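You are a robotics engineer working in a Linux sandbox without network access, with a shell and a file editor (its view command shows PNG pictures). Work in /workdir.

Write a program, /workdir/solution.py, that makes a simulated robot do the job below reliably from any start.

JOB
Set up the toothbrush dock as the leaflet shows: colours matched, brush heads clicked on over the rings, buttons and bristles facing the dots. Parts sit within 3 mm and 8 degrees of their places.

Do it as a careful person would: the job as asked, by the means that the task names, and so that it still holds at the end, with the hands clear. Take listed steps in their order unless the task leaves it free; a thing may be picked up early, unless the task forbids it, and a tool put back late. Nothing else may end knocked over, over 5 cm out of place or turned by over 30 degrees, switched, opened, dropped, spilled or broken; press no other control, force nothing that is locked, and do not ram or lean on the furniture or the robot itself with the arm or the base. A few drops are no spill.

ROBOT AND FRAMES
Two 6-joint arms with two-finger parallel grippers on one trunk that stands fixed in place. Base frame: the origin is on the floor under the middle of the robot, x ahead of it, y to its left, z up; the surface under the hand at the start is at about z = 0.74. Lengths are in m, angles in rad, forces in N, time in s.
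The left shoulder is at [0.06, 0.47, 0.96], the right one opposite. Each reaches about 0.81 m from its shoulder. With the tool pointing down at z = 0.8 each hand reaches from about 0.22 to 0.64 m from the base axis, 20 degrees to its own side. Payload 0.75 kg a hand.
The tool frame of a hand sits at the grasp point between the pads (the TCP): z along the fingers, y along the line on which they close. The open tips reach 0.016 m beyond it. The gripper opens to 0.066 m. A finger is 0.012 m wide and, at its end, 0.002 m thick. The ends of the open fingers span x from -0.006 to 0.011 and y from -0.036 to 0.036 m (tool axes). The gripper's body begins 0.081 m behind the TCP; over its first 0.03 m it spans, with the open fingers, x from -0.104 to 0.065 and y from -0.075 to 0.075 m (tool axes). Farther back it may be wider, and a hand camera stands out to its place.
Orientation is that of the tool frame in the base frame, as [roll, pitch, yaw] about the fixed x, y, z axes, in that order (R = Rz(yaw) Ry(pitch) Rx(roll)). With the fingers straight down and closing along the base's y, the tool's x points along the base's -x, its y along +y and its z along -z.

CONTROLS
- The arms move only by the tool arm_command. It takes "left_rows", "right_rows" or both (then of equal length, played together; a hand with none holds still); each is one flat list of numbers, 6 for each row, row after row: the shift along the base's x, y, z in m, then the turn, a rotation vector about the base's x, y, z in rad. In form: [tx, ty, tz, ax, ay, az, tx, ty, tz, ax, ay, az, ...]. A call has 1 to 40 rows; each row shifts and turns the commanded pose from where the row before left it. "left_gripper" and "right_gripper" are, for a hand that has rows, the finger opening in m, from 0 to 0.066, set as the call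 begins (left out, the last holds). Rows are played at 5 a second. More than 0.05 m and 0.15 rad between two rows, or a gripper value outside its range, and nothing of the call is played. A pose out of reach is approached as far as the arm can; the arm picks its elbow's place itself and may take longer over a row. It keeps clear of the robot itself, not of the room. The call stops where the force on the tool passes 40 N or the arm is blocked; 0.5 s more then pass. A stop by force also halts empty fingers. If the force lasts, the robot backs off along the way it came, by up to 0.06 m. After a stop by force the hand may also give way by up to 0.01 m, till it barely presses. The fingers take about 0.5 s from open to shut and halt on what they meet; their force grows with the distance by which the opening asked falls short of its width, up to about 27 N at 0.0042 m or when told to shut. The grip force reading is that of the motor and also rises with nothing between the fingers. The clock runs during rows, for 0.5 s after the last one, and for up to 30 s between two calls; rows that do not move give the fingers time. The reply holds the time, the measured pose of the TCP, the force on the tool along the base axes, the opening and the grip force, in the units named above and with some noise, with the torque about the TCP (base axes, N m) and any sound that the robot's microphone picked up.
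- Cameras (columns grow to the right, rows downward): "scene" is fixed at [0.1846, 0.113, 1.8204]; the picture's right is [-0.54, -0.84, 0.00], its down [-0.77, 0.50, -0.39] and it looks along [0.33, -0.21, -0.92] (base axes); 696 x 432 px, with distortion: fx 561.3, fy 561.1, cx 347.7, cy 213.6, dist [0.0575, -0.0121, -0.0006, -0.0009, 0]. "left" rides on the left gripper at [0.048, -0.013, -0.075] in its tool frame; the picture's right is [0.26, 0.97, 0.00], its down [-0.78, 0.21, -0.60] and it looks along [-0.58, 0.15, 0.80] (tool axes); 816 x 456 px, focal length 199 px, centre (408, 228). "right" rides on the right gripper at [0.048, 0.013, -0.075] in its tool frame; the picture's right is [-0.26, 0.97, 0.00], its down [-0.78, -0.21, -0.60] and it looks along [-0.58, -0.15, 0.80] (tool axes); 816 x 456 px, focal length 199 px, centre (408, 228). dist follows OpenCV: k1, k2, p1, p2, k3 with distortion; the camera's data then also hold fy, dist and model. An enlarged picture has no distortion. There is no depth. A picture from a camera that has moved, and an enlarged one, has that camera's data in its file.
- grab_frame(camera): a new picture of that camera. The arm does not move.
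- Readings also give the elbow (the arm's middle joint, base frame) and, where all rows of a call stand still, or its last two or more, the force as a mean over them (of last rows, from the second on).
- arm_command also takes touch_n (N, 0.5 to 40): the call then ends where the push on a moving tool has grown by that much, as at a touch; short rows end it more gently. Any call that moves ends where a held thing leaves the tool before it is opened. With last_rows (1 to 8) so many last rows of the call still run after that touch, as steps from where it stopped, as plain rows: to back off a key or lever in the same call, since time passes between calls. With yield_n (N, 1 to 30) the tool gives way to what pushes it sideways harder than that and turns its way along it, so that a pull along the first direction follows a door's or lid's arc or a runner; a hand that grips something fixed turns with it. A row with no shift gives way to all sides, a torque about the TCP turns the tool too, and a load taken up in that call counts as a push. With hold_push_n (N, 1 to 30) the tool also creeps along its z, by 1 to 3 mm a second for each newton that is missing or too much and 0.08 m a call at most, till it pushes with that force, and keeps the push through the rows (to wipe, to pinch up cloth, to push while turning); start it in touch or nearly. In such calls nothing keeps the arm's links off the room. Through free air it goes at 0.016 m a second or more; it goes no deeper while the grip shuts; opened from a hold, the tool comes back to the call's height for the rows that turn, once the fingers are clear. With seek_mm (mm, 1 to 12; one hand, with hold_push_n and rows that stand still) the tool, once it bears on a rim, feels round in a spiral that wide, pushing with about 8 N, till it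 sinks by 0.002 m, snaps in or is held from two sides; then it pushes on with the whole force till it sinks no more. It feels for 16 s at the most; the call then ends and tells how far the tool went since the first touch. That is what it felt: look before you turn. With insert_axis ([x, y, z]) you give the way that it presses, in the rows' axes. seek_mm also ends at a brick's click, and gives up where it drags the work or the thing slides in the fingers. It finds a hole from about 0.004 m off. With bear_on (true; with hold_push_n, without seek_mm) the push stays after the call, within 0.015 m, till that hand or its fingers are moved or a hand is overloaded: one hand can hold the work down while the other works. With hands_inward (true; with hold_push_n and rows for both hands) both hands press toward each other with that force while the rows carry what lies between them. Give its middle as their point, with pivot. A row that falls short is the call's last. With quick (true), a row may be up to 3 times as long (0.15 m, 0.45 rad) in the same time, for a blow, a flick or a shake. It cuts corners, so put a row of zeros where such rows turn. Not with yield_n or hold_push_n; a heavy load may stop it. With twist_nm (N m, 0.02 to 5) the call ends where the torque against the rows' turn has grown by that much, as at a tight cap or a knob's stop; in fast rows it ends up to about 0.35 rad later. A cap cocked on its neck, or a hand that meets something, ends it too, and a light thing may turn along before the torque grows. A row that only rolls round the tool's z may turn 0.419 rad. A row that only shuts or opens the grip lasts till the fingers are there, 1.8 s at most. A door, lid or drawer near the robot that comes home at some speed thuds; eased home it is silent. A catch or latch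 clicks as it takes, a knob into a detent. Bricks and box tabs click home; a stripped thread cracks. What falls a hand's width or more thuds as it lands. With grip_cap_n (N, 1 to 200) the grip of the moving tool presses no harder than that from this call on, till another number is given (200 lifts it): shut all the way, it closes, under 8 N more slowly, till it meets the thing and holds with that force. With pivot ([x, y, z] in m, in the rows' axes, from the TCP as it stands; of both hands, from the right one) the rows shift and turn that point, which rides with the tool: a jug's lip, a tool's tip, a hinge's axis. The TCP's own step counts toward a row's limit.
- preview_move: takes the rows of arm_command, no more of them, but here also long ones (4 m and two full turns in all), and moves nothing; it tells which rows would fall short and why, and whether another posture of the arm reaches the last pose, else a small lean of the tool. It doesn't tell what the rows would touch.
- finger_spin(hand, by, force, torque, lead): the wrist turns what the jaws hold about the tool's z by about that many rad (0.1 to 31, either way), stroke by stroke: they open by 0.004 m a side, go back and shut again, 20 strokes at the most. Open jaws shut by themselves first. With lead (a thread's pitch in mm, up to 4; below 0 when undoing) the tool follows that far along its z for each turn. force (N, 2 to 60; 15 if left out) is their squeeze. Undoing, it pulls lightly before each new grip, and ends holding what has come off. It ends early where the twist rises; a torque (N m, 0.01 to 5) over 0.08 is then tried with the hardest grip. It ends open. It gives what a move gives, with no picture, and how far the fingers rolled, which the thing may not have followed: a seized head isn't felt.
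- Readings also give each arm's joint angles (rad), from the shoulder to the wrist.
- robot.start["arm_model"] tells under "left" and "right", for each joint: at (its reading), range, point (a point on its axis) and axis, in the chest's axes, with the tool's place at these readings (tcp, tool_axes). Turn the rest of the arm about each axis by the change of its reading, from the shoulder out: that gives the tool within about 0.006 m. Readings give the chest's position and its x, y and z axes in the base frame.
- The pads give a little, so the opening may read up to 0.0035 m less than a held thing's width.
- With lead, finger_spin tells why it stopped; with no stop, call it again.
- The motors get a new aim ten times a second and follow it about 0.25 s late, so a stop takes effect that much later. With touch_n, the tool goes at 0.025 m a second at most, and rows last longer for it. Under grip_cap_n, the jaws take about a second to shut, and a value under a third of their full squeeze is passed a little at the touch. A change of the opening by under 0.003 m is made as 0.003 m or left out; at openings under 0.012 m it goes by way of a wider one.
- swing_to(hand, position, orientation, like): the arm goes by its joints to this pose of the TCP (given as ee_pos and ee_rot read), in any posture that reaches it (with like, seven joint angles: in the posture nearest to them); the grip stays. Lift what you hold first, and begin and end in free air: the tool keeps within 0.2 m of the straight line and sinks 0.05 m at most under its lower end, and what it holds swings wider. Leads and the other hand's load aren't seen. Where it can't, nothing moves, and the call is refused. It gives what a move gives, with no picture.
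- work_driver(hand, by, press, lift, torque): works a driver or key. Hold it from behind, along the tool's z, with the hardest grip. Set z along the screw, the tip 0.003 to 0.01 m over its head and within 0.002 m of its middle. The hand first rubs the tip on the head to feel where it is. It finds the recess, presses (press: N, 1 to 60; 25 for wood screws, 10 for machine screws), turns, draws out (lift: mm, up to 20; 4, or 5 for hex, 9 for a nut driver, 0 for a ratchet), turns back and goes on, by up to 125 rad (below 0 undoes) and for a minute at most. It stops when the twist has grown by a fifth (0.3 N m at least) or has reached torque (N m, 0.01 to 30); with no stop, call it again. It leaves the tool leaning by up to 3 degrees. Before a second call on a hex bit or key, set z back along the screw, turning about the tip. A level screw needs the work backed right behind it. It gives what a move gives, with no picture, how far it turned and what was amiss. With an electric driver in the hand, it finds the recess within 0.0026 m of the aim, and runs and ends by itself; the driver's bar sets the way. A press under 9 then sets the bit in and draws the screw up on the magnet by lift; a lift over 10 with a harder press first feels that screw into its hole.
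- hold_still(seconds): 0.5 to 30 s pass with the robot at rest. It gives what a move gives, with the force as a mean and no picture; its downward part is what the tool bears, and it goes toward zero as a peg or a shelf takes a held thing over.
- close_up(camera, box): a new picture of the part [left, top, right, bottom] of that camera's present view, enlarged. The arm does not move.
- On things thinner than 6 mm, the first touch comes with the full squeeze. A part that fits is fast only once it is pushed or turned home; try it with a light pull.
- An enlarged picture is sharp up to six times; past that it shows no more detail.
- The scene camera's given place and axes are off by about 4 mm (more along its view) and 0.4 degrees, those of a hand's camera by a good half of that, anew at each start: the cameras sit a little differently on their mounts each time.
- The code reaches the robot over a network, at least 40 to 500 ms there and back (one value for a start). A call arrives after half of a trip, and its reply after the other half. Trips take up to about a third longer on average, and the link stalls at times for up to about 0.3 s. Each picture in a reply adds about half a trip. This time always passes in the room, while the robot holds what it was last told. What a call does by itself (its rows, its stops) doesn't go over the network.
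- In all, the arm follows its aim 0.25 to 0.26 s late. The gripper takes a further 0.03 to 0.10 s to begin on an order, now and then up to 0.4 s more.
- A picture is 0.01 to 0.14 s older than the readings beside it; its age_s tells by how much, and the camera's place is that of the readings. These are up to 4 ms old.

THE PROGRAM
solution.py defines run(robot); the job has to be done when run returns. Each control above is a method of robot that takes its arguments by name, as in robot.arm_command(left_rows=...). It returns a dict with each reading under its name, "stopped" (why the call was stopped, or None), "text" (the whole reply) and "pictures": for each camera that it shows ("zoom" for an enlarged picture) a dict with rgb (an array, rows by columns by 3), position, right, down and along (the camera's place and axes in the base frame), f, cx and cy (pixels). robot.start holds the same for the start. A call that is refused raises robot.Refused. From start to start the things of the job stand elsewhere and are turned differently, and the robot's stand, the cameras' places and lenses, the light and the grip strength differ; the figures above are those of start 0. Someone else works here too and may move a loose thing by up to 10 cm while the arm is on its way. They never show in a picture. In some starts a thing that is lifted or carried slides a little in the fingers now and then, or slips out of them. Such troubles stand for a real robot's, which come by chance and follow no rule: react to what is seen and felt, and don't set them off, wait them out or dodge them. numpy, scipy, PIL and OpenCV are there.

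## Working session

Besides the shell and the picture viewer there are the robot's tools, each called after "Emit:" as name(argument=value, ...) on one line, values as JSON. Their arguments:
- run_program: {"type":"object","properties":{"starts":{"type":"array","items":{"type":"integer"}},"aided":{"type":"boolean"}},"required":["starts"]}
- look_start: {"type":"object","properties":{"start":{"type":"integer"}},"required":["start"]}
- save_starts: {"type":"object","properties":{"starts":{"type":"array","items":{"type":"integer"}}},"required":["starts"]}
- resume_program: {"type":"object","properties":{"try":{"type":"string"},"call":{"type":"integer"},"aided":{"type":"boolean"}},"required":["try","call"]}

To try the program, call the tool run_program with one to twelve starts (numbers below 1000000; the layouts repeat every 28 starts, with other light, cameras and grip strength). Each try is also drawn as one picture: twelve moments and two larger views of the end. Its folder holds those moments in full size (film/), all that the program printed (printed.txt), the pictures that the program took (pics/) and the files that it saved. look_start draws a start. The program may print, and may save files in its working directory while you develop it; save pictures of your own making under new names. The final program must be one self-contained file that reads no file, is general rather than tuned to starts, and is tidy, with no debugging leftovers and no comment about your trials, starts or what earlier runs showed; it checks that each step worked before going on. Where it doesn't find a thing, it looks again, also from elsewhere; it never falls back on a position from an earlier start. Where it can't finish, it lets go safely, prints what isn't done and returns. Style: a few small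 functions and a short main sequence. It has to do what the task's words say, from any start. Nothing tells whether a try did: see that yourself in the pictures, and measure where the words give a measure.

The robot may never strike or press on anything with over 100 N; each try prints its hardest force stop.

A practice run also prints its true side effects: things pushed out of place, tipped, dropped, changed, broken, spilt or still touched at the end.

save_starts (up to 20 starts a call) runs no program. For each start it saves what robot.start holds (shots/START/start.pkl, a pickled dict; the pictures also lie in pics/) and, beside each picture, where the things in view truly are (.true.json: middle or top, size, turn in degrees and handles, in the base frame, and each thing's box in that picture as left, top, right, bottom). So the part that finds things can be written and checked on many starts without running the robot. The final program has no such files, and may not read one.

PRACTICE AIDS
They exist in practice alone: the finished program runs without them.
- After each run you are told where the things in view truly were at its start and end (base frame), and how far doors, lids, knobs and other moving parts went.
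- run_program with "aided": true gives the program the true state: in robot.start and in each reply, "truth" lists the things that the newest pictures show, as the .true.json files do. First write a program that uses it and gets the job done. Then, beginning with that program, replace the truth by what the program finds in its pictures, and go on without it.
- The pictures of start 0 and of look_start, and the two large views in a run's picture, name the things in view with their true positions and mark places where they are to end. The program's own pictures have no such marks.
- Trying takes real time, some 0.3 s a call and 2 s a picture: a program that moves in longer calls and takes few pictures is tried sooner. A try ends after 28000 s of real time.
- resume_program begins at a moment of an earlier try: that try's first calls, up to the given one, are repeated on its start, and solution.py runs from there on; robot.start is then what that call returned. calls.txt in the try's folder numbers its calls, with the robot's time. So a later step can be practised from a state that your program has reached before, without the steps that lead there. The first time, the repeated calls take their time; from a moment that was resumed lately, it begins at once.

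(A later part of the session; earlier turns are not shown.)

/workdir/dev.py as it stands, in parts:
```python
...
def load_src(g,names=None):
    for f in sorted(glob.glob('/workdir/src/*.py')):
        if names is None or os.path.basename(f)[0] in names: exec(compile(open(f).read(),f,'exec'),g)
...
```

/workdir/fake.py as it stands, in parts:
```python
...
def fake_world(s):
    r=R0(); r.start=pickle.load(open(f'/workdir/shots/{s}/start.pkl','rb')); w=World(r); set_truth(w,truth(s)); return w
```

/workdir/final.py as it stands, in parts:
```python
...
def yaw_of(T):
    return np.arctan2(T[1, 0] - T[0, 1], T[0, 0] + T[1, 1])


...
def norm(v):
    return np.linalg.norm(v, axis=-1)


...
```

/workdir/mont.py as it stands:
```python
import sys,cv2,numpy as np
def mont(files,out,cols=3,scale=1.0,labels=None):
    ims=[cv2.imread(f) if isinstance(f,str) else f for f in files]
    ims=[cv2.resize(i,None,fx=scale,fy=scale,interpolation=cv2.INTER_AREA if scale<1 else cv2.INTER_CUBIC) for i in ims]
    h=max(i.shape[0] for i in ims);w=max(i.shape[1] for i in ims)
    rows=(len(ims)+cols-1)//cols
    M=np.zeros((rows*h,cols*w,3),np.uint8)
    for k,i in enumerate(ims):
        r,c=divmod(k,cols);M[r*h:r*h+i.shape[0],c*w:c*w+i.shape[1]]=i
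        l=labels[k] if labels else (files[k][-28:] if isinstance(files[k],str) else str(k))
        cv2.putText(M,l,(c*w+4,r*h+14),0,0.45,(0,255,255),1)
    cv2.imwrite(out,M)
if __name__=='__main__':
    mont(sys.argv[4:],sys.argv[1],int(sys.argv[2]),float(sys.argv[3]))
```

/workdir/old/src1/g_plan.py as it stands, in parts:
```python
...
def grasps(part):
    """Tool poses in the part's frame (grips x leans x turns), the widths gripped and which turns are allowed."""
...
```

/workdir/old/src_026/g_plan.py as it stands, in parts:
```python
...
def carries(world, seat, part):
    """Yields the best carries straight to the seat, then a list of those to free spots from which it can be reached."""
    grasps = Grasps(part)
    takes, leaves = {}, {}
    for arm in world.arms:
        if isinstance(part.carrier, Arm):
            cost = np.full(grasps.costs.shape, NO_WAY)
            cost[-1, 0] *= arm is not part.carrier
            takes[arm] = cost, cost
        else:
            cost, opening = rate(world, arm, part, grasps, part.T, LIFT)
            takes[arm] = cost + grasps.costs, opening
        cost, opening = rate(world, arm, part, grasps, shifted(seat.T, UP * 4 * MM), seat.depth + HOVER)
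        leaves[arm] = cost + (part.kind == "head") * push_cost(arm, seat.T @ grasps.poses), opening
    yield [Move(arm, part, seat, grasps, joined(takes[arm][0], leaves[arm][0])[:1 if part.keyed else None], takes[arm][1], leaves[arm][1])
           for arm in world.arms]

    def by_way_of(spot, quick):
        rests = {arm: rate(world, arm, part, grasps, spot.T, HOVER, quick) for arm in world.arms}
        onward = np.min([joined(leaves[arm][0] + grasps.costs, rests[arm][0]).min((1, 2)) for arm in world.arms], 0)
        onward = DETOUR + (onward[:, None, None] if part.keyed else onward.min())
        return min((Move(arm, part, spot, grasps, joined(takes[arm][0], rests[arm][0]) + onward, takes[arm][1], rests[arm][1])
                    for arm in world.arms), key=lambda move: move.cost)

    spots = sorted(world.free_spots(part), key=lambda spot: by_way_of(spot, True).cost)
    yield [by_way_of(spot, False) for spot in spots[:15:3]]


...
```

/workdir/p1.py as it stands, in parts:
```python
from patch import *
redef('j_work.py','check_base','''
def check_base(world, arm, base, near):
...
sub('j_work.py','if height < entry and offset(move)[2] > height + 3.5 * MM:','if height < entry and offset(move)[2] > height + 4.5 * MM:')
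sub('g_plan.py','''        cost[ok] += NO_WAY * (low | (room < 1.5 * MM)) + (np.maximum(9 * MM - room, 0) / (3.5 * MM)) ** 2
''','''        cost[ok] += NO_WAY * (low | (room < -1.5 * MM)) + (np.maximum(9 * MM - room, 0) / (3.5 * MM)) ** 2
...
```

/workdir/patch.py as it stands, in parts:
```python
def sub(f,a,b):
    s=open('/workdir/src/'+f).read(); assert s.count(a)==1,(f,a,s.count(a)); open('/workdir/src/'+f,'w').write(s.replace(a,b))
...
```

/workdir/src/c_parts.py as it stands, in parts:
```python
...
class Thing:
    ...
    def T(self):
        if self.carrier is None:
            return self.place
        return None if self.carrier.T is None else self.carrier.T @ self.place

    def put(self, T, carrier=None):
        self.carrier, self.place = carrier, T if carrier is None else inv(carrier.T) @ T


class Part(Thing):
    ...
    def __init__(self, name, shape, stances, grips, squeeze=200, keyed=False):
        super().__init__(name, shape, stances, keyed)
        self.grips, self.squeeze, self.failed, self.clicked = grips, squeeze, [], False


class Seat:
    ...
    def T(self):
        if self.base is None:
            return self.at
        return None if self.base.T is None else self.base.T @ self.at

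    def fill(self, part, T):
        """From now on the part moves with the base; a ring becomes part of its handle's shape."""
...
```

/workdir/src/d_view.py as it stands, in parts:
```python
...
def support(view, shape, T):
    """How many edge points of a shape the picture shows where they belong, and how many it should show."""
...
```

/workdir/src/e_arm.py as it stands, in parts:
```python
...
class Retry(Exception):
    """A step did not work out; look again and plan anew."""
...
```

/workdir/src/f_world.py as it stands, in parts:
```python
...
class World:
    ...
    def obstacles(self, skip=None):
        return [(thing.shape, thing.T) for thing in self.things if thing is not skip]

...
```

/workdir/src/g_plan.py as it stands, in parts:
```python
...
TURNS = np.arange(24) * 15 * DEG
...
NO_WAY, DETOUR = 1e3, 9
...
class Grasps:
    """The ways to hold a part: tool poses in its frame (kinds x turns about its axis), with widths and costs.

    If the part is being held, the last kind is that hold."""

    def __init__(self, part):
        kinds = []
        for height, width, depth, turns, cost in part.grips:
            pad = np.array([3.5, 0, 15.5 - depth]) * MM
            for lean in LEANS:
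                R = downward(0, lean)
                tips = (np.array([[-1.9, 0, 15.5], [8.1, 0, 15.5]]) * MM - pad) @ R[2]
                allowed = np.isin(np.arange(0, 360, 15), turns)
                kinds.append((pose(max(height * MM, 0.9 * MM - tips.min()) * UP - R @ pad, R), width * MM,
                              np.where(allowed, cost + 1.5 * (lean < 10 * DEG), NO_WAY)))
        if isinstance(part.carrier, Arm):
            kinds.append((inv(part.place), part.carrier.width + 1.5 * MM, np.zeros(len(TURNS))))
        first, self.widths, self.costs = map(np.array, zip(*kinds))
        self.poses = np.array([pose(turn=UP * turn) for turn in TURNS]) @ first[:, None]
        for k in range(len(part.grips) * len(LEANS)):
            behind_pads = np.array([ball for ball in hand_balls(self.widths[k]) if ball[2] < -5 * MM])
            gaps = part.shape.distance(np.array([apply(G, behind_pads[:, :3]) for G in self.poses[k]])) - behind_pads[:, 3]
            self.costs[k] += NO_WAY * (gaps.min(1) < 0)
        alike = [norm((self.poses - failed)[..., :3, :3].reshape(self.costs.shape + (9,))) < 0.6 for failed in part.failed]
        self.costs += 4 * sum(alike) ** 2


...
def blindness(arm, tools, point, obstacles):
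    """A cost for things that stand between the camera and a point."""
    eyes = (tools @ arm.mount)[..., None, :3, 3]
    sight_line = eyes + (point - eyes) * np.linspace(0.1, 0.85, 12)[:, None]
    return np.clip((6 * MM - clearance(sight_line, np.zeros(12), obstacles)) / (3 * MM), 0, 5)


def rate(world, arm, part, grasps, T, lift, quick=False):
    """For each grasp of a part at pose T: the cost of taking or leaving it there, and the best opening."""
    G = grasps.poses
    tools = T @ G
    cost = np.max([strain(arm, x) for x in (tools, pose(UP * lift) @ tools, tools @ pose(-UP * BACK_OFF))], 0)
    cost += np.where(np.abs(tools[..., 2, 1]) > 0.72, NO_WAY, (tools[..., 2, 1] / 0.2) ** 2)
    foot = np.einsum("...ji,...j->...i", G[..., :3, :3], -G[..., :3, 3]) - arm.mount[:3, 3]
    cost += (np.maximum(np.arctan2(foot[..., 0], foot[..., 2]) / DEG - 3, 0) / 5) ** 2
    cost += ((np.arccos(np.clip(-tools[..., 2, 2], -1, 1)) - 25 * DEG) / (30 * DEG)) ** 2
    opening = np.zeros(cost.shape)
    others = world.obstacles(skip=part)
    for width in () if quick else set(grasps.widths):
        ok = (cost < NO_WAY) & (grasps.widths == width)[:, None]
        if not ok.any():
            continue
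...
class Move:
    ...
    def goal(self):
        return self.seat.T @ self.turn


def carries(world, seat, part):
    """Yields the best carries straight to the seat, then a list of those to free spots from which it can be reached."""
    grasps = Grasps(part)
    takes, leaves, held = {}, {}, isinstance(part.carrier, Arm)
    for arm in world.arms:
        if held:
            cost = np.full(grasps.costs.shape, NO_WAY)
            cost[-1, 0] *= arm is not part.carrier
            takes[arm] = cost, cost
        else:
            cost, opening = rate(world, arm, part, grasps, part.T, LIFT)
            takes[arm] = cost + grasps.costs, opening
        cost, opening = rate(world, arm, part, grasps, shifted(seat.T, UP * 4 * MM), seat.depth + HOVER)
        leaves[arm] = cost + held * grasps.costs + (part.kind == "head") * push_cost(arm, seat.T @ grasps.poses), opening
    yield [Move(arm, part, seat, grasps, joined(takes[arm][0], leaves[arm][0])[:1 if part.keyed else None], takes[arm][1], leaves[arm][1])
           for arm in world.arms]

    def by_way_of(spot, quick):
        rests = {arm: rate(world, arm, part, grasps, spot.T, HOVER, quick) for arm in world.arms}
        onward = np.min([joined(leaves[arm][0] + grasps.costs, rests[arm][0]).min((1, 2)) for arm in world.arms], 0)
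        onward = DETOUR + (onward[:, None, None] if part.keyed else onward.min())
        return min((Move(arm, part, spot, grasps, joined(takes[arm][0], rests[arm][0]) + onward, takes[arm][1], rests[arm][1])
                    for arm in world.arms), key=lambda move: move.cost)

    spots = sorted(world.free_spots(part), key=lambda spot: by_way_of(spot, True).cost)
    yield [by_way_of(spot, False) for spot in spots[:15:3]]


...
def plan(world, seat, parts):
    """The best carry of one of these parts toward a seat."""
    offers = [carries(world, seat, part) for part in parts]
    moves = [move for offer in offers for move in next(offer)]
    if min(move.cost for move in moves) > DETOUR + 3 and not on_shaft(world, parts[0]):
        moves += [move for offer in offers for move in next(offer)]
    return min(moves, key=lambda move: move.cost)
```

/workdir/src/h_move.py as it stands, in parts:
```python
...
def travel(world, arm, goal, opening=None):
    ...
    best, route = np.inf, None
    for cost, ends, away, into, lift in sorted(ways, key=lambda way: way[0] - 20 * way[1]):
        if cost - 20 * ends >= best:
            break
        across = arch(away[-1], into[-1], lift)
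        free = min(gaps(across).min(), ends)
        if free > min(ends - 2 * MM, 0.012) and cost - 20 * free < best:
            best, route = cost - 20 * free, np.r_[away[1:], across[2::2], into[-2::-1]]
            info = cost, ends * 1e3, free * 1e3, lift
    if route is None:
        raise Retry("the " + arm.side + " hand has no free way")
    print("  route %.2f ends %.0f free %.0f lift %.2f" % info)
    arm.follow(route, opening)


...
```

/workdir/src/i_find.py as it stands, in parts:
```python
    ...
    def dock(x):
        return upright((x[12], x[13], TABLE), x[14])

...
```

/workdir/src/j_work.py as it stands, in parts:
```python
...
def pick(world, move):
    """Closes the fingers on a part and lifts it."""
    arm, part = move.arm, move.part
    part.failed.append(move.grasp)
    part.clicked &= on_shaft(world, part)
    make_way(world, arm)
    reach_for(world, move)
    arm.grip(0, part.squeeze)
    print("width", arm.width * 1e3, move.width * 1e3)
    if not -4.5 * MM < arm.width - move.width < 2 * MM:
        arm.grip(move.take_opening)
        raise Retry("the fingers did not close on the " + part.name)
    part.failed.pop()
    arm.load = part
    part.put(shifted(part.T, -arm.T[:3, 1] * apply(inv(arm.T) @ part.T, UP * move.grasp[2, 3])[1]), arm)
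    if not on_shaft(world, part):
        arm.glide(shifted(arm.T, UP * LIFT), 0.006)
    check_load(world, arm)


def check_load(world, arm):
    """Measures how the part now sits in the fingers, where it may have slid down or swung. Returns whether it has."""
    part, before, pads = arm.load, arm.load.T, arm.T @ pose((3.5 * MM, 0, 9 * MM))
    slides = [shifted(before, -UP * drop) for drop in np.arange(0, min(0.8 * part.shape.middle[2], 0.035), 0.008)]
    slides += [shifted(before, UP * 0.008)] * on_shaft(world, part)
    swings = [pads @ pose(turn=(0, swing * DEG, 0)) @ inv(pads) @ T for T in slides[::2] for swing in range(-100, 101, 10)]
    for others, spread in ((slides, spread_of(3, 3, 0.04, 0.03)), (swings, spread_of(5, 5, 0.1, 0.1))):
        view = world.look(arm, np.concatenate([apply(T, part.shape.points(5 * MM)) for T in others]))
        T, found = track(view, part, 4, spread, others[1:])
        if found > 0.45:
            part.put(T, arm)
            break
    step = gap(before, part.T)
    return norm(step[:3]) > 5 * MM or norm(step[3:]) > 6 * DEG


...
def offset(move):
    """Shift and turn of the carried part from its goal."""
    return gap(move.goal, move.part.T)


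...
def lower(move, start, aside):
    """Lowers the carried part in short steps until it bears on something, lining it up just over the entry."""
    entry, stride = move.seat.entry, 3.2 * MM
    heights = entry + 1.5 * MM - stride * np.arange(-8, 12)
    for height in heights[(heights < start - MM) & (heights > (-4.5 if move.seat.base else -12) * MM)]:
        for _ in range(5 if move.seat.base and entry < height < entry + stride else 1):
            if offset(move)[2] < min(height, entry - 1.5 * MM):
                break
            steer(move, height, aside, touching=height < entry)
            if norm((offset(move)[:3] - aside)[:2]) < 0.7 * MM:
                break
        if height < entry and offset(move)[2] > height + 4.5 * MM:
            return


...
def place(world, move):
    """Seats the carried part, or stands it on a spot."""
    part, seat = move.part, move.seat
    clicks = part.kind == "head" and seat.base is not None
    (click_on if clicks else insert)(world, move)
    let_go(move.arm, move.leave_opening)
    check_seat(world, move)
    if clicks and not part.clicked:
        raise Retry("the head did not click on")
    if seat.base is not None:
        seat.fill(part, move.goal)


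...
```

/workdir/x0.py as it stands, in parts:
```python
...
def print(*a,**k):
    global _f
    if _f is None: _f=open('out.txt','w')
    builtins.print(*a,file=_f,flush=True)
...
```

```bash
cd /workdir && cat drv.py xa.py xb.py off.py patch.py build.py; cat s.sh g.sh
```

```text
exec(open('/workdir/xa.py').read()); load_src(globals()); exec(open('/workdir/xb.py').read())
RESUME=None
T0=time.time(); _persist=persist; _run=run; _World=World
def persist(w,action,*d):
    if RESUME and action in (calibrate,survey) or d and d[0].part is not None or action is bring_near and any(s.part for s in w.seats): return
    if w.home is None: w.home=w.dock.T
    _persist(w,action,*d); checkpoint(w,'%s %.0f'%(d[0].name if d else action.__name__,time.time()-T0))
def run(robot):
    import traceback
    global World
    w=restore(robot,*RESUME) if RESUME else _World(Counted(robot))
    World=lambda r:w
    try: _run(robot); print('== END')
    except Exception: print('!! CRASH',traceback.format_exc())
import sys; sys.path.insert(0,'/workdir')
from dev import *
from x0 import print,tool_R
import pickle,time
# experiment helpers
exec(open('/workdir/fake.py').read())
np.set_printoptions(precision=1,suppress=True,linewidth=170)
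N=[0]; NOTES=[]; TRUTH=[]
class Counted:
    def __init__(s,robot,n=0): s._r,s.n=robot,n; s.start=robot.start; s.Refused=robot.Refused; s.truth={}; s.pics=0
    def __getattr__(s,k):
        f=getattr(s._r,k)
        def g(**a):
            s.n+=1; r=f(**a); s.last=r; TRUTH[:]=r.get('truth') or TRUTH
            for p in r.get('pictures',{}).values(): p['call']=s.n
            return r
        return g
_vi=View.__init__
def vi(self,picture,*a,**k):
    _vi(self,picture,*a,**k); self.picture=picture; self.white=a[1] if len(a)>1 else (1,1,1)
View.__init__=vi
def keep(view,thing,T,tag):
    N[0]+=1; im=draw(view,[(thing.shape,T)]); cv2.putText(im,tag,(5,448),0,.6,(0,255,255),2); cv2.imwrite('t%03d.jpg'%N[0],im,[1,80])
    pic=dict(view.picture); pic['rgb']=cv2.imencode('.jpg',pic['rgb'],[1,97])[1]
    pickle.dump((pic,view.T,view.white,[(getattr(s,'tag','x'),B) for s,B in view.blockers],thing.name,T,thing.T),open('t%03d.pkl'%N[0],'wb'))
    mid=apply(T,thing.shape.middle); tr=min([t for t in TRUTH if thing.kind in t['name']],key=lambda t:norm(t['centre']-mid),default=None)
    print('  t%03d c%d'%(N[0],pic.get('call',0)),tag,'' if tr is None else 'TRUE %s dyaw %.1f tilt %s'%((tr['centre']-mid)*1e3,wrap(tr['yaw']*DEG-yaw_of(T))/DEG,tr.get('tilt')))
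def note(view,thing,T,seen,due,whole,good,lead):
    keep(view,thing,T,'%s %s %d/%d/%d col %.2f z%.1f at %s yaw %.0f tilt %.0f lead %.0f'%(thing.name,['no','maybe','OK'][good],seen,due,whole,colour_score(view,thing.shape,T),view.f[0]/199.3,T[:3,3]*1e3,yaw_of(T)/DEG,tilt_of(T)/DEG,lead))
_track=track
def track(view,thing,*a,**k):
    T,share=_track(view,thing,*a,**k)
    keep(view,thing,T,'%s %.2f %s z%.1f'%(thing.name,share,gap(thing.T,T)*1e3,view.f[0]/199.3))
    return T,share
_ti=Thing.__init__
def ti(self,name,shape,*a):
    _ti(self,name,shape,*a); shape.tag=name
Thing.__init__=ti
_hs=handle_shape
def handle_shape(c,ringed=False):
    s=_hs(c,ringed); s.tag=c+' handle'+'+'*ringed; return s
_fs=finger_shape
def finger_shape(o):
    s=_fs(o); s.tag=o; return s
def load_view(f):
    pic,T,white,bl,name,Tf,T0=pickle.load(open(f,'rb')); pic['rgb']=cv2.imdecode(pic['rgb'],1)
    w=load_view.__dict__.setdefault('w',None) or fake_world(0); load_view.w=w
    th={t.name:t for t in [w.dock]+w.trays+w.parts}
    for c in SOCKETS: th[c+' handle+']=Thing(c+' handle+',_hs(c,True))
    if name+'+' in [t for t,B in bl]: name+='+'
    return View(pic,T,white,[(th[t].shape if isinstance(t,str) else finger_shape(t),B) for t,B in bl if not isinstance(t,str) or t in th]),th[name],Tf,T0
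def sound(arm): return [l for l in arm.reply['text'].split('\n') if not l.startswith(('left','right','time','chest','head pan','stops so far'))]
def checkpoint(w,tag=''):
    r=w.robot; objs=[w.dock]+w.trays+w.parts+w.arms; idx=lambda o:None if o is None else objs.index(o)
    st={'things':[(t.place,idx(t.carrier),getattr(t,'facing',0)) for t in objs[:-2]],'white':[w.white[a] for a in w.arms],'stands':[(t.name,t.place) for t in w.stands],
      'seats':[idx(s.part) for st in w.steps for s in st],'surveying':w.surveying,
      'arms':[{k:(v if k!='load' else idx(v)) for k,v in a.__dict__.items() if k not in('robot',)} for a in w.arms]}
    for a in st['arms']: a['reply']={k:v for k,v in a['reply'].items() if k!='pictures'}; a['lens']={'f':a['lens']['f'],'rgb':np.zeros(a['lens']['rgb'].shape,bool)[:,:,:0]}
    pickle.dump(st,open('ck%03d.pkl'%r.n,'wb')); print('== checkpoint',r.n,tag)
def restore(robot,run,n):
    import glob as G
    st=pickle.load(open(G.glob(f'/workdir/runs/{run}*/ck{n:03d}.pkl')[0],'rb')); w=fake_world(27); w.robot=Counted(robot,n) if robot else None
    objs=[w.dock]+w.trays+w.parts+w.arms; ob=lambda i:None if i is None else objs[i]
    for t,(T,c,f) in zip(objs,st['things']): t.place,t.carrier,t.facing=T,ob(c),f
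    for s,i in zip([s for x in w.steps for s in x],st['seats']): s.part=ob(i)
    w.white=dict(zip(w.arms,st['white'])); w.surveying=st['surveying']; w.stands=[]
    for name,T in st['stands']: t=Thing(name,stand_shape(*STANDS[name.split()[0]])); t.put(T); w.stands.append(t)
    for x in w.steps[1]:
        if x.part: x.fill(x.part,x.T)
    for a,d in zip(w.arms,st['arms']):
        a.__dict__.update(d); a.robot=w.robot; a.load=ob(d['load'])
    return w
LOG=[]
_send=Arm.send
def send(self,aims,*a,**k):
    try: _send(self,aims,*a,**k)
    finally:
        r=self.reply; LOG.append((self.side,self.joints(aims[-1]),self.read.copy(),np.r_[r[self.side+'_wrist_force'],r[self.side+'_wrist_torque']],self.shoulder,self.offset.copy(),len(aims))); pickle.dump(LOG,open('log.pkl','wb'))
        if sound(self) or r['stopped']: print('  !! c%d'%self.robot.n,self.side,sound(self),r['stopped'])
Arm.send=send
FL=[]
_follow=Arm.follow
def follow(self,path,*a,**k):
    b,s0=self.read.copy(),self.slack.copy()
    _follow(self,path,*a,**k)
    FL.append((self.side,b,np.array(path)-self.offset,s0,self.read.copy(),self.slack.copy(),k.get('touching',False))); pickle.dump(FL,open('fl.pkl','wb'))
Arm.follow=follow
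def which_start(robot):
    return int(os.path.basename(os.getcwd()).split('start')[-1]) if 'start' in os.getcwd() else None
DROP=[]
_follow2=Arm.follow
def follow2(self,path,*a,**k):
    if self.load and self.load.kind in DROP and len(path)>9:
        DROP.remove(self.load.kind); _follow2(self,path[:int(len(path)*.5)],*a,**k)
        print('!! TEST DROP',self.load.name,self.load.T[:3,3]*1e3); self.grip(.066); self.grip(0); raise Retry('the held thing left the tool')
    _follow2(self,path,*a,**k)
Arm.follow=follow2
import sys
exec(open('/workdir/xa.py').read().replace("from x0 import print,tool_R","")); load_src(globals()); exec(open('/workdir/xb.py').read())
track=_track
def note(*a): pass
def sub(f,a,b):
    s=open('/workdir/src/'+f).read(); assert s.count(a)==1,(f,a,s.count(a)); open('/workdir/src/'+f,'w').write(s.replace(a,b))
def redef(f,name,text):
    """replace top-level def/class name (or insert text before 'name' if text lacks it)"""
    import re
    s=open('/workdir/src/'+f).read()
    m=re.search(r'^(def|class) '+name+r'\b.*?(?=^\S|\Z)',s,re.S|re.M)
    m=re.search(r'^(?:def|class) '+name+r'\b[^\n]*\n(?:(?:[ \t][^\n]*)?\n)*',s+'\n',re.M)
    assert m,name
    new=s[:m.start()]+(text.strip('\n')+'\n\n\n' if text.strip() else '')+s[m.end():]
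    open('/workdir/src/'+f,'w').write(new.rstrip('\n')+'\n')
import glob,re,ast,sys
HEAD='''"""Sets up the toothbrush dock: handles, rings, brush heads, then beaker and timer.

Parts are found and measured by fitting their outlines to the hand cameras' pictures. Every carry is
planned from those measurements, corrected by sight on the way, and checked before the next one begins.
"""
'''
out=''
for f in sorted(glob.glob('/workdir/src/*.py')):
    s=open(f).read()
    if 'z_main' not in f:
        s=''.join(l for l in s.splitlines(True) if not re.match(r'\s*(print\((?!"Trying again)|note\()',l))
    s=s.replace('def note(*a):\n    pass\n\n\n','')
    out+=s
out=HEAD+out
tree=ast.parse(out)
names=[n.id for n in ast.walk(tree) if isinstance(n,ast.Name) and isinstance(n.ctx,ast.Load)]+[n.attr for n in ast.walk(tree) if isinstance(n,ast.Attribute) and isinstance(n.ctx,ast.Load)]
for n in ast.walk(tree):
    if isinstance(n,(ast.FunctionDef,ast.ClassDef)) and n.name not in names and n.name not in('run','__init__'): print('unused def',n.name)
    if isinstance(n,ast.Attribute) and isinstance(n.ctx,ast.Store) and n.attr not in names: print('unused attr',n.attr)
    if isinstance(n,ast.FunctionDef):
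        loc={m.id for m in ast.walk(n) if isinstance(m,ast.Name) and isinstance(m.ctx,ast.Load)}
        for v in {m.id for m in ast.walk(n) if isinstance(m,ast.Name) and isinstance(m.ctx,ast.Store)}|{a.arg for a in n.args.args}:
            if v not in loc and v not in('_','self'): print('unused local',n.name,v)
for n in tree.body:
    if isinstance(n,ast.Assign):
        for m in ast.walk(n):
            if isinstance(m,ast.Name) and isinstance(m.ctx,ast.Store) and m.id not in names: print('unused const',m.id)
open('/workdir/final.py','w').write(out); print(len(out.splitlines()),'lines; longest',max(map(len,out.splitlines())))
#!/bin/bash
# s.sh NNN : one summary per start
for d in runs/$1_start*; do echo "## $d $(grep -c '^attempt [1-9]' $d/out.txt) re-attempts; $(grep -E '^== checkpoint' $d/out.txt | sed -n 2p | cut -c14-); last: $(grep -E '^==' $d/out.txt | tail -2 | cut -c4- | tr '\n' ' ') $(grep -E '^(Stopped|Not in|The dock)' $d/out.txt | cut -c1-90| tr '\n' ' ')"; grep -E "^(!!|Trying|  !!.*stopped|  !!.*thud|>> drag)" $d/out.txt | grep -v "heard: snap'\] None" | cut -c1-130 | uniq -c | head -${2:-8}; done
#!/bin/bash
# g.sh run_startS : short log
grep -E "^(==|>>|!!|  !!|Trying|Stopped|Not in|The dock|placed|attempt [1-9])" runs/$1/out.txt | cut -c1-${2:-130}
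```

```bash
cd /workdir && grep -n "yellow ring" runs/041_start69/out.txt | head -20; grep -n ">>\|  >\|Trying" runs/041_start75/out.txt | cut -c1-150 | head -40
```

```text
57:  t024 c59 yellow ring OK 82/105/105 col 0.56 z6.0 at [ 473.7 -335.5  746.5] yaw -0 tilt 0 lead 59 TRUE [ 3.3 -1.5 -1.3] dyaw 6.4 tilt 0
402:>> yellow ring right 2.4 yellow ring [-2.1  2.1 18.4] lean 30
404:  t153 c418 yellow ring 0.98 [-0.3 -3.3  1.9  1.3  5.4 -0.2] z6.0 TRUE [ 3.6  1.8 -1.6] dyaw 6.4 tilt 0
406:  t154 c420 yellow ring 0.99 [-0.1  0.1  0.2  3.4  2.2 -0.4] z6.0 TRUE [ 3.7  1.7 -1.8] dyaw 6.4 tilt 0
407:  t155 c422 yellow ring 0.90 [ 0.1  0.1 -0.3 -0.9 -0.9 -0.9] z6.0 TRUE [ 3.7  1.6 -1.6] dyaw 6.5 tilt 0
408:  t156 c424 yellow ring 0.79 [-0.  -0.2  0.  -6.9 -4.8 -0.2] z6.0 TRUE [ 3.7  1.8 -1.6] dyaw 6.5 tilt 0
412:  t157 c428 yellow ring 0.86 [ 0.   0.2  0.1  0.3 -0.  -0. ] z5.5 TRUE [ 3.6  1.3 -1. ] dyaw 6.4 tilt 0
413:  > 2.1 yellow ring
415:  t158 c430 yellow ring 0.88 [ 0.3  0.2 -0.3  4.7  0.5  0. ] z5.5 TRUE [ 4.2  1.  -0.3] dyaw 6.2 tilt 1
418:  t160 c434 yellow ring 0.88 [-0.  -0.   0.  -0.6 -0.2  0.1] z5.5 TRUE [ 3.3  1.3 -0.6] dyaw 6.1 tilt 0
430:  t162 c446 yellow ring 0.42 [-1.2 -1.1  1.  -8.9 28.6 -0.1] z5.5 TRUE [ 4.6  2.9 -1.3] dyaw 6.2 tilt 0
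431:  t163 c447 yellow ring 0.75 [  -3.8   -3.1    2.6 -759.4  841.4  -52.7] z4.4 TRUE [ 4.6  2.6 -0.6] dyaw 9.5 tilt 0
432:Trying again: the yellow ring has slid in the fingers
433:  > 8.9 yellow ring
435:  t164 c451 yellow ring 0.33 [-0.1  0.4  0.4  2.6 18.2 -0.1] z5.7 TRUE [2.7 3.9 0.2] dyaw 26.2 tilt 64
436:  t165 c452 yellow ring 0.79 [   0.1    3.4    2.  -169.9   39.7    0.9] z4.3 TRUE [ 2.4  0.2 -1.4] dyaw 26.2 tilt 64
437:Trying again: the yellow ring has slid in the fingers
438:  > 13.4 yellow ring
440:  t166 c456 yellow ring 0.75 [-0.1 -0.  -0.1  2.2  2.9 -0. ] z5.6 TRUE [0.4 2.2 0.1] dyaw 32.4 tilt 74
443:  t168 c460 yellow ring 0.75 [-0.  -0.   0.  -4.7  2.6 -0. ] z5.6 TRUE [ 0.8  2.3 -0.4] dyaw 32.7 tilt 74
122:>> teal handle left 2.9 teal handle [ 0.   0.  96.9] lean 30
135:  > 0.3 teal handle
160:>> pink handle left 17.9 spot [-0.  -5.3 94.4] lean 20
174:  > 16.3 spot
188:>> pink handle left 6.7 pink handle [-1.2  0.  96.8] lean 40
199:  > 5.5 pink handle
282:Trying again: the pink handle does not go in
283:  > 11.5 pink handle
366:Trying again: the pink handle does not go in
367:  > 11.1 spot
370:Trying again: the pink handle has slid in the fingers
371:  > 12.4 spot
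385:>> pink handle right 16.1 spot [-0.   0.  82.9] lean 30
397:  > 9.8 spot
411:>> pink handle right 16.1 spot [-0.   0.  82.9] lean 30
421:  > 9.9 spot
436:>> pink handle right 16.1 spot [-0.   0.  82.9] lean 30
446:  > 9.9 spot
461:>> pink handle right 16.1 spot [-0.   0.  82.9] lean 30
471:  > 9.9 spot
486:>> pink handle right 16.1 spot [-0.   0.  82.9] lean 30
497:  > 9.8 spot
512:>> pink handle right 16.1 spot [-0.   0.  82.9] lean 30
522:  > 9.9 spot
537:>> pink handle right 16.1 spot [-0.   0.  82.9] lean 30
547:  > 9.9 spot
562:>> pink handle left 16.0 spot [ 0.   0.  82.9] lean 30
573:  > 9.7 spot
588:>> pink handle left 16.0 spot [ 0.   0.  82.9] lean 30
598:  > 9.7 spot
```

```bash
cd /workdir && sed -n 413,432p runs/041_start69/out.txt | cut -c1-170; echo; sed -n 199,260p runs/041_start75/out.txt | cut -c1-170
```

```text
  > 2.1 yellow ring
  route 0.08 ends 25 free 25 lift 0.00
  t158 c430 yellow ring 0.88 [ 0.3  0.2 -0.3  4.7  0.5  0. ] z5.5 TRUE [ 4.2  1.  -0.3] dyaw 6.2 tilt 1
  t159 c431 yellow handle 0.83 [ 0.3 -0.2 -0.6 -2.2 -0.3  0.3] z2.6 TRUE [3.9 1.2 0.6] dyaw -0.0 tilt 0
  h 30.0 [-0.4  0.7 30.9 -3.4  2.8 -2.5] [1.4, 0.9, 2.8]
  t160 c434 yellow ring 0.88 [-0.  -0.   0.  -0.6 -0.2  0.1] z5.5 TRUE [ 3.3  1.3 -0.6] dyaw 6.1 tilt 0
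  t161 c435 yellow handle 0.84 [ 0.1 -0.1 -0.4 -1.2  2.3  2.1] z2.2 TRUE [3.6 1.2 1. ] dyaw -0.1 tilt 0
  h 26.0 [-0.3  0.2 25.6 -2.7  0.4 -2.2] [1.3, 1.4, 2.2]
  h 22.8 [ 0.1 -0.1 23.2 -2.7  0.4 -2.2] [1.4, 2.2, 2.6]
  h 19.6 [ 0.  -0.7 18.3 -3.4  1.1 -2. ] [1.6, 1.6, 2.9]
  h 16.4 [ 0.  -0.9 16.6 -3.4  1.2 -2. ] [0.8, 0.9, 2.2]
  h 13.2 [ 0.2 -0.8 13.  -2.6  0.5 -1.9] [0.8, 0.1, 2.7]
  h 10.0 [-0.5 -0.4 10.3 -2.6  0.5 -1.8] [0.9, 0.4, 1.5]
  h 6.8 [-0.2  0.1  6.2 -3.8 -0.8 -2.7] [1.0, 1.2, 3.1]
  h 3.6 [-0.3  0.2  3.6 -3.8 -0.8 -2.7] [0.8, 1.6, 1.5]
  h 0.4 [-0.1  0.4  0.1 -3.7 -0.7 -2.6] [0.9, 1.3, 2.3]
  h -2.8 [ 0.7  1.1  0.   1.3 -5.6 -2.5] [0.3, 0.4, 4.5]
  t162 c446 yellow ring 0.42 [-1.2 -1.1  1.  -8.9 28.6 -0.1] z5.5 TRUE [ 4.6  2.9 -1.3] dyaw 6.2 tilt 0
  t163 c447 yellow ring 0.75 [  -3.8   -3.1    2.6 -759.4  841.4  -52.7] z4.4 TRUE [ 4.6  2.6 -0.6] dyaw 9.5 tilt 0
Trying again: the yellow ring has slid in the fingers

  > 5.5 pink handle
  route 0.24 ends 18 free 16 lift 0.45
  t090 c225 pink handle 0.90 [-0.3 -1.7 -0.1 -4.5  6.7 -0.3] z1.2 TRUE [-6.  -6.2 -0.1] dyaw 1.4 tilt 1
  t091 c226 dock 0.91 [ 0.2 -0.2 -0.2  2.2  1.5 -0.6] z4.1 TRUE [-7.1 -6.7  0.3] dyaw -0.6 tilt 0
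  h 26.0 [-0.9 -0.2 25.8 -3.9 -0.1  2.7] [-3.7, 3.2, 0.3]
  t092 c229 pink handle 0.77 [ 0.  -1.4  0.  -4.6  2.3  0.6] z1.2 TRUE [-5.8 -5.1  0. ] dyaw 1.3 tilt 1
  t093 c230 dock 0.91 [-0.2  0.2  0.1 -1.7 -0.5  0.5] z3.6 TRUE [-6.9 -7.   0.2] dyaw -0.6 tilt 0
  h 24.7 [-0.8 -0.8 22.7 -4.9  2.9  2.1] [3.5, -2.2, 0.2]
  h 21.5 [-1.3 -0.1 20.7 -3.9  7.  -0.1] [-6.1, 4.4, -0.3]
  h 21.5 [-0.1 -0.9 24.2 -9.5  9.1  3. ] [-8.3, 7.0, -0.6]
  h 21.5 [ 1.8  0.6 22.4 -8.5  3.5  0.8] [2.8, -1.2, 1.6]
  h 21.5 [ 1.   0.7 20.8 -9.   5.8  1.1] [2.0, -1.9, -2.7]
  h 21.5 [ 1.   0.6 21.2 -9.   5.8  1. ] [5.9, -4.6, -2.0]
  h 18.3 [  0.7  -1.7  20.1 -20.6   8.1   5. ] [-0.4, 1.4, 6.5]
  h 15.1 [  1.3  -4.8  20.  -38.8   4.   15.5] [5.9, -5.3, 9.1]
  t094 c239 pink handle 0.84 [  2.   -1.5   0.5  19.8 -10.2   0.1] z1.2 TRUE [-7.4 -1.4 -0.3] dyaw 0.7 tilt 2
  t095 c240 dock 0.91 [ 0.2 -0.  -0.  -1.6  0.4  0.2] z3.6 TRUE [-7.  -7.   0.2] dyaw -0.6 tilt 0
attempt 0 pink handle [  3.2  -6.   20.  -17.   -5.2  11.3]
  h 25.0 [-1.9  1.6 22.5  0.9  2.5 -3.1] [2.0, -1.9, 0.6]
  t096 c244 pink handle 0.73 [-0.3 -1.   0.  -0.5  4.6 -1.3] z1.2 TRUE [-6.7 -0.4  0. ] dyaw 0.6 tilt 3
  t097 c245 dock 0.96 [-0.1 -0.   0.1  1.4 -0.6  0.3] z3.3 TRUE [-7.  -7.   0.1] dyaw -0.7 tilt 0
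  h 21.5 [-0.2  0.3 23.6 -0.4  8.7 -6.1] [-8.1, 6.5, -0.9]
  h 18.3 [ 0.3 -0.6 20.6 -5.5  9.1 -3.8] [-5.4, 4.4, 2.2]
  h 15.1 [  0.9  -2.3  20.7 -14.3   6.2  -5.6] [-0.9, -0.8, 5.1]
  t098 c249 pink handle 0.79 [ 0.8  0.1  0.  -6.9 -8.6 -3.6] z1.2 TRUE [-7.3 -1.5  0.4] dyaw 0.7 tilt 3
  t099 c250 dock 0.96 [ 0.2 -0.1 -0.1 -1.6 -0.1  0.3] z3.4 TRUE [-7.1 -6.9  0.2] dyaw -0.7 tilt 0
attempt 1 pink handle [  1.9  -2.1  20.3 -19.    1.5  -5.8]
  h 25.3 [-2.7  0.2 20.7 -2.7 10.3  7.2] [7.5, -3.8, 7.3]
  t100 c254 pink handle 0.81 [ 0.3  0.2  0.1  0.9 -2.8 -6.4] z1.2 TRUE [-6.8 -0.6  0.6] dyaw 1.3 tilt 4
  t101 c255 dock 0.93 [-0.2  0.  -0.2  0.7 -0.3 -0.1] z3.3 TRUE [-6.9 -6.9  0.4] dyaw -0.7 tilt 0
  h 21.5 [-0.8 -0.5 27.  -1.5  3.2 -3.2] [-8.0, 5.8, -1.3]
  h 21.5 [-1.   0.1 21.   3.   5.8 -5.3] [-4.3, 4.1, 1.4]
  h 21.5 [ 2.  -0.6 22.2  5.6  4.2 -1.2] [-8.8, 5.8, -1.2]
  h 21.5 [ 1.1 -1.5 22.3  2.4  5.1 -0.2] [7.6, -6.9, -1.8]
  h 21.5 [-0.4 -0.5 21.4  4.8  8.1 -0. ] [10.5, -7.8, -1.8]
  h 18.3 [ 0.1 -2.7 20.7 -9.7  0.4  2.8] [4.1, -3.7, 6.8]
  h 15.1 [  1.   -5.1  20.5 -25.   -5.    3.3] [3.9, -4.0, 8.2]
  t102 c263 pink handle 0.79 [-0.8  1.3  0.1 36.8 16.7 -6.4] z1.2 TRUE [-7.6  0.8 -0.1] dyaw 1.6 tilt 5
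  t103 c264 dock 0.93 [ 0.3  0.1  0.  -0.3  0.6 -0.4] z3.5 TRUE [-7.2 -7.   0.4] dyaw -0.7 tilt 0
attempt 2 pink handle [ 0.1 -4.1 19.9  8.6 12.3 -4.7]
  h 25.0 [ 1.  -0.4 27.3 -0.8 -1.7 -3.1] [-4.2, 4.1, -0.2]
  t104 c268 pink handle 0.81 [ 0.2  1.  -0.   7.  -1.9 -5.5] z1.3 TRUE [-7.6  0.4  0.4] dyaw 2.1 tilt 4
  t105 c269 dock 0.91 [-0.3  0.1  0.2 -0.6  0.2  0.4] z3.5 TRUE [-7.  -7.1  0.3] dyaw -0.7 tilt 0
  h 21.5 [  0.6   0.6  21.    1.5   7.  -16.3] [3.5, -2.3, 4.8]
  h 18.3 [  1.   -0.3  21.   -3.5   7.4 -11.3] [3.9, -1.8, 7.4]
  h 15.1 [ 1.3 -0.8 20.7 -7.2  5.7 -9.3] [1.5, -0.9, 6.9]
  t106 c273 pink handle 0.82 [-0.4 -0.3  0.1  3.4  4.  -3.9] z1.3 TRUE [-8.2  0.5  0.7] dyaw 2.3 tilt 4
  t107 c274 dock 0.90 [ 0.1  0.1 -0.5  0.8 -0.1  0.1] z3.4 TRUE [-7.1 -7.1  0.7] dyaw -0.7 tilt 0
attempt 3 pink handle [  0.8  -1.   20.5  -3.7  11.7 -16.3]
  h 25.5 [-0.5 -0.5 26.   1.3  6.4 -2.8] [-7.8, 5.8, -0.4]
  t108 c278 pink handle 0.72 [-0.6 -0.8  0.1 -0.4  7.3 -4.1] z1.3 TRUE [-7.7  2.   0.5] dyaw 1.9 tilt 5
  t109 c279 dock 0.94 [ 0.  -0.1  0.2 -0.3 -0.7 -0.3] z3.5 TRUE [-7.1 -7.   0.5] dyaw -0.7 tilt 0
  h 21.5 [ -0.5  -0.7  22.3   3.9  10.9 -11. ] [2.6, -1.9, 0.7]
  h 21.5 [ -1.8  -0.7  21.8   2.4  15.8 -14.7] [5.1, -4.1, -2.5]
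  h 21.5 [ -0.7  -1.   21.2   0.6  14.6 -12.9] [-7.6, 6.0, -0.2]
  h 21.5 [ 0.1  0.  21.5  3.2 13.9 -6.6] [7.9, -6.1, -1.7]
  h 21.5 [-1.8  0.2 21.4 -0.9 13.5 -7.6] [6.4, -4.2, -2.8]
  h 18.3 [ -1.2  -0.   21.3  -2.5  10.6 -11.5] [-5.7, 5.7, 2.7]
  h 15.1 [-0.  -1.3 21.3 -6.5  6.6 -9.5] [0.1, 0.6, 4.7]
  t110 c287 pink handle 0.89 [ 0.6  0.3 -0.   1.6 -5.2 -3.4] z1.3 TRUE [-8.8  1.3  0.2] dyaw 2.3 tilt 4
  t111 c288 dock 0.92 [ 0.2  0.   0.1 -0.  -0.5  0.4] z3.4 TRUE [-7.3 -7.   0.4] dyaw -0.7 tilt 0
attempt 4 pink handle [  0.9  -0.9  20.6  -4.1   3.1 -16.4]
```

```bash
cd /workdir && python3 mont.py v/a.png 2 0.8 runs/041_start69/t160.jpg runs/041_start69/t162.jpg runs/041_start69/t163.jpg runs/041_start69/t161.jpg; cat t_plan.py; tail -30 plan_new.txt
```

```text
exec(open('/workdir/xa.py').read()); load_src(globals()); exec(open('/workdir/xb.py').read())
from builtins import print
for s in map(int,sys.argv[1:]):
    w=fake_world(s); t=time.time(); out=[]
    for step in w.steps:
        for seat in sorted(step,key=lambda s:-norm(s.T[:3,3]-w.arms[1].shoulder)):
            o=''
            for k in range(3):
                m=plan(w,seat,[p for p in seat.parts if p.carrier is None]); o+='%s%.0f'%(m.arm.side[0],m.cost)
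                if m.seat is seat or m.cost>=NO_WAY: seat.fill(m.part,seat.T); break
                m.part.put(m.goal)
            out.append(o)
        out.append('|')
    print(s,' '.join(out),'%.0fs'%(time.time()-t),flush=True)
0 l10r0 l10r0 l10r0 l10r0 | r2 r2 r5 r2 | r6 r5 r4 r2 | r10l1 l16r1 | 88s
1 l10r0 l10r0 l10r0 l8 | r2 r2 r3 r2 | r2 r2 r2 r2 | r3 l1 | 71s
2 l10r0 l4 l0 l0 | r2 r2 r3 r2 | r2 r2 r2 r2 | r5 l1 | 36s
3 l10r0 l10r0 l2 l1 | r3 r7 r2 r2 | r2 r2 r2 r2 | r1 r1 | 60s
4 l1 l7 l5 l5 | r3 r2 r2 r2 | r4 r2 r2 r2 | l5 r0 | 25s
5 l5 l12 l5 l0 | r2 r2 r2 r2 | r2 r2 r2 r2 | r7 r0 | 27s
6 l2 l11r0 l12 l9r0 | r3 r2 r2 r2 | r4 r3 r2 r2 | l1 r1 | 54s
7 l7 l11 l9r0 l6 | r3 r2 r2 r2 | r5 r3 r2 r2 | r10l1 l3 | 46s
8 l3 l1 l0 l0 | r4 r3 r3 r2 | r6 r4 r4 r3 | r49l40 l1 | 30s
9 l10r0 l9 l10r0 l6 | r2 r4 r3 r2 | r2 r2 r2 r2 | r8 l1 | 62s
10 l2 l11r1 l10 l9r0 | r4 r3 r2 r2 | r6 r4 r3 r2 | l1 r0 | 49s
11 l1 l6 l10r0 l6 | r6 r5 r2 r2 | r2 r2 r2 r2 | r10l0 l5 | 48s
12 l10r0 l9r0 l9r0 l10r0 | r3 r2 r2 r2 | r7 r4 r3 r2 | r17l8 r2 | 90s
13 l0 l4 l9 l11 | r2 r2 r7 r2 | r3 r3 r3 r2 | l1 r1 | 29s
14 l10r0 l8 l10r0 l10r0 | r2 r2 r2 r2 | r3 r2 r2 r2 | r10 l1 | 85s
15 l10r0 l10r0 l9r0 l10r0 | r3 r4 r2 r2 | r5 r3 r2 r2 | r19l9 r4 | 99s
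16 l2 l16r5 l14r5 l14r5 | r2 r4 r2 r4 | r3 r3 r3 r4 | l1 r0 | 77s
17 l10r0 l10r0 r4 l5 | r2 r2 r2 r2 | r2 r2 r2 r2 | l86r77 r0 | 55s
18 l11 l4 l0 l1 | r7 r4 r3 r6 | r7 r5 r4 r2 | r1002 l1 | 22s
19 l2 l16r5 l14r5 l12r3 | r3 r2 r2 r2 | r4 r3 r3 r3 | l1 r0 | 72s
20 l9r0 l14r5 l9r0 l14r5 | r2 r3 r4 r2 | r3 r3 r3 r7 | r1 r1 | 93s
21 l1 l2 l3 l4 | l2 l6 r4 r3 | r11l2 r11l2 r12l3 r13r3 | r9l0 l10 | 67s
22 l6 l3 l0 l0 | r2 r3 r2 r2 | r2 r2 r2 r2 | r3 l1 | 29s
23 l0 l7 l10r0 l10r0 | r3 r2 r6 r3 | r2 r2 r2 r2 | l1 r28 | 71s
24 l10r0 l10r0 l10r0 l10r0 | r2 r2 r2 r2 | r2 r2 r2 r2 | r10l0 l10r1 | 102s
25 l2 l1 l0 l0 | r3 r3 r2 r2 | r3 r2 r2 r2 | r8 l1 | 29s
26 l3 l1 l1 l0 | r8 r3 r3 r2 | r5 r4 r4 r3 | r1000 l1 | 26s
27 l0 l7 l5 l5 | r3 r2 r2 r3 | r4 r3 r2 r2 | l1 r0 | 27s
```

View /workdir/v/a.png

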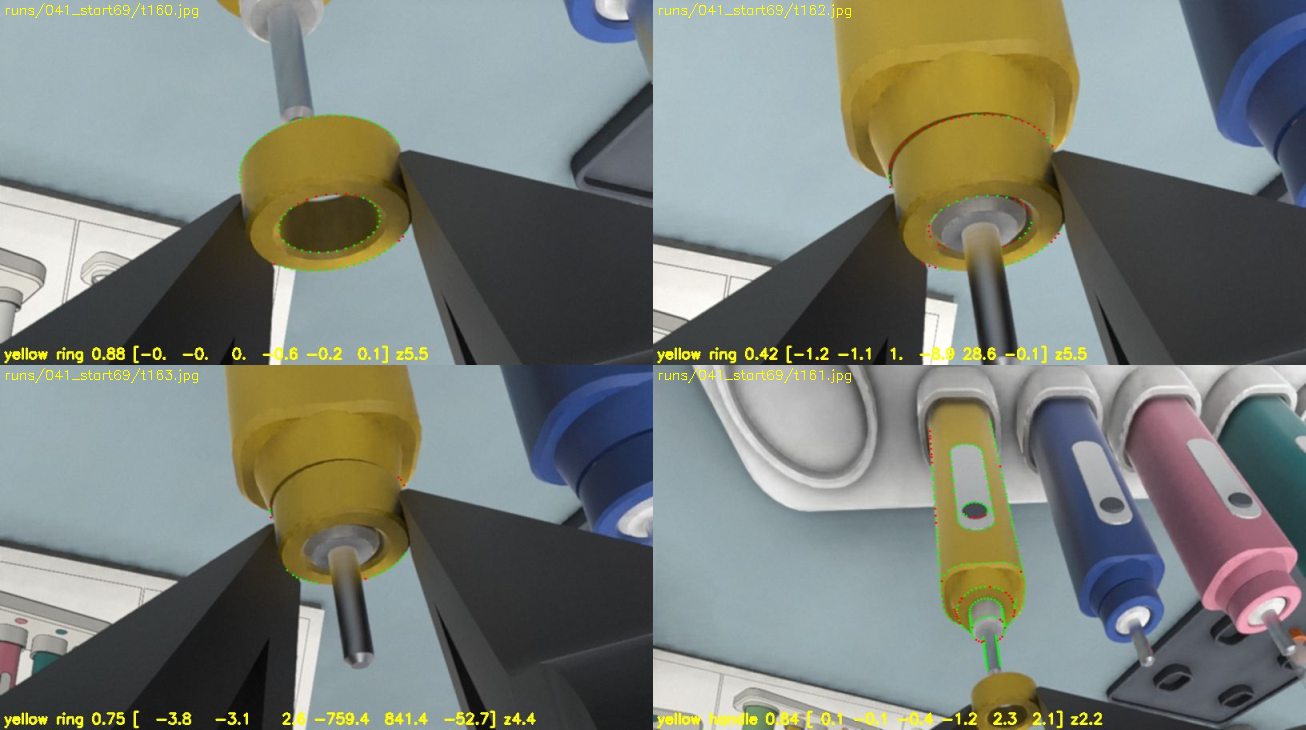

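```bash
cd /workdir && cp -r src src_041 && python3 - <<'E'
exec(open('patch.py').read())
sub('g_plan.py','''    If the part is being held, the last kind is that hold."""''','''    If the part is being held, the last kind is that hold, which cannot be taken anew."""''')
sub('g_plan.py',"part.carrier.width + 1.5 * MM, np.zeros(len(TURNS))))","part.carrier.width + 1.5 * MM, np.full(len(TURNS), NO_WAY)))")
sub('g_plan.py','''        alike = [norm((self.poses - failed)[..., :3, :3].reshape(self.costs.shape + (9,))) < 0.6 for failed in part.failed]
        self.costs += 4 * sum(alike) ** 2
''','')
sub('g_plan.py','''/ (3 * MM), 0, 5)
''','''/ (1.5 * MM), 0, 12)


def mistrust(tools, failed):
    """A cost for tool poses like those that have failed before."""
    alike = [(np.linalg.norm((tools - T)[..., :3, :3], axis=(-2, -1)) < 0.6) & (norm((tools - T)[..., :2, 3]) < 0.025) for T in failed]
    return 4 * sum(alike) ** 2
''')
sub('g_plan.py',"(tools[..., 2, 1] / 0.2) ** 2)\n","(tools[..., 2, 1] / 0.2) ** 2) + mistrust(tools, part.failed)\n")
sub('g_plan.py',"cost + held * grasps.costs + (part.kind","cost + (part.kind")
sub('g_plan.py',"onward = DETOUR + (onward","onward = DETOUR * (1 + part.detours) + (onward")
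sub('c_parts.py',"self.grips, self.squeeze, self.failed, self.clicked = grips, squeeze, [], False","self.grips, self.squeeze, self.failed, self.detours, self.clicked = grips, squeeze, [], 0, False")
sub('j_work.py','''    part.failed.append(move.grasp)
    part.clicked &=''','''    part.failed.append(part.T @ move.grasp)
    part.clicked &=''')
sub('j_work.py','''    part.failed.append(move.grasp)
    raise Retry("the " + part.name + " does not go in")''','''    part.failed.append(arm.T)
    raise Retry("the " + part.name + " does not go in")''')
sub('j_work.py','''        part.failed.append(move.grasp)
        raise Retry("the " + part.name + " does not sit right")''','''        part.failed.append(move.goal @ move.grasp)
        raise Retry("the " + part.name + " does not sit right")''')
sub('j_work.py','''    if seat.base is not None:
        seat.fill(part, move.goal)
''','''    if seat.base is None:
        part.detours += 1
    else:
        seat.fill(part, move.goal)
''')
sub('j_work.py','''        if found > 0.45:
            part.put(T, arm)''','''        if found > 0.45 and support(view, part.shape, T)[0] > 30:
            part.put(T, arm)''')
sub('j_work.py',"        if height < entry and offset(move)[2] > height + 4.5 * MM:","        if height < move.seat.depth and offset(move)[2] > height + 4.5 * MM:")
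sub('h_move.py',"            info = cost, ends * 1e3, free * 1e3, lift\n","")
sub('h_move.py','''    print("  route %.2f ends %.0f free %.0f lift %.2f" % info)\n''',"")
E
cat > t_plan2.py <<'E'
exec(open('/workdir/xa.py').read()); load_src(globals()); exec(open('/workdir/xb.py').read())
from builtins import print
for s in map(int,sys.argv[1:]):
  line=[]
  for k_arm in (1,0):
    w=fake_world(s); t=time.time(); out=[]
    for step in w.steps[:1]:
        for seat in sorted(step,key=lambda s:-norm(s.T[:3,3]-w.arms[k_arm].shoulder)):
            o=seat.name[0].upper()
            for k in range(3):
                m=plan(w,seat,[p for p in seat.parts if p.carrier is None]); o+='%s%.0f'%(m.arm.side[0],m.cost)
                if m.seat is seat or m.cost>=NO_WAY:
                    o+='(b%.0f)'%blindness(m.arm,m.goal@m.grasp,seat.T[:3,3]+UP*.024,w.obstacles(skip=m.part)); seat.fill(m.part,seat.T); break
                m.part.put(m.goal); m.part.detours+=1
            out.append(o)
    line.append(' '.join(out))
  print(s,'yaw %.0f'%(yaw_of(w.dock.T)/DEG),w.dock.T[:2,3].round(2)*100,'  ||  '.join(line),flush=True)
E
(python3 t_plan2.py 19 6 13 20 > p1.txt 2>&1 &) ; timeout 570 python3 t_plan2.py 16 10 23 7 > p2.txt 2>&1; cat p1.txt p2.txt
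```

```text
19 yaw -75 [54. -6.] Tl2(b0) Pl16r5(b0) Bl14r5(b0) Yl12r3(b0)  ||  Yl10r0(b0) Bl14r5(b0) Pl2(b0) Tl2(b0)
6 yaw -115 [50. -8.] Tl2(b0) Pl11r0(b0) Bl12(b0) Yl9r0(b0)  ||  Yl10r0(b0) Bl12(b0) Pl9(b0) Tl8(b0)
13 yaw -58 [45. -3.] Tl0(b0) Pl7(b6) Bl10r1(b0) Yl10r1(b0)  ||  Yl4(b0) Bl3(b0) Pl0(b0) Tl0(b0)
16 yaw -56 [ 55. -10.] Tl2(b0) Pl16r5(b0) Bl14r5(b0) Yl14r5(b0)  ||  Yl10r0(b0) Bl14r5(b0) Pl2(b0) Tl2(b0)
10 yaw -105 [53. -6.] Tl2(b0) Pl11r1(b0) Bl10(b0) Yl9r0(b0)  ||  Yl10r0(b0) Bl10(b0) Pl9(b0) Tl8(b0)
23 yaw -80 [ 44. -12.] Tl0(b0) Pl11(b7) Bl10r0(b0) Yl10r0(b0)  ||  Yl10r0(b0) Bl10r1(b0) Pl1(b0) Tl0(b0)
7 yaw 36 [47. -2.] Yl7(b0) Bl11(b0) Pl9r0(b0) Tl6(b0)  ||  Yl7(b0) Bl11(b0) Tl2(b0) Pl12r3(b0)
```

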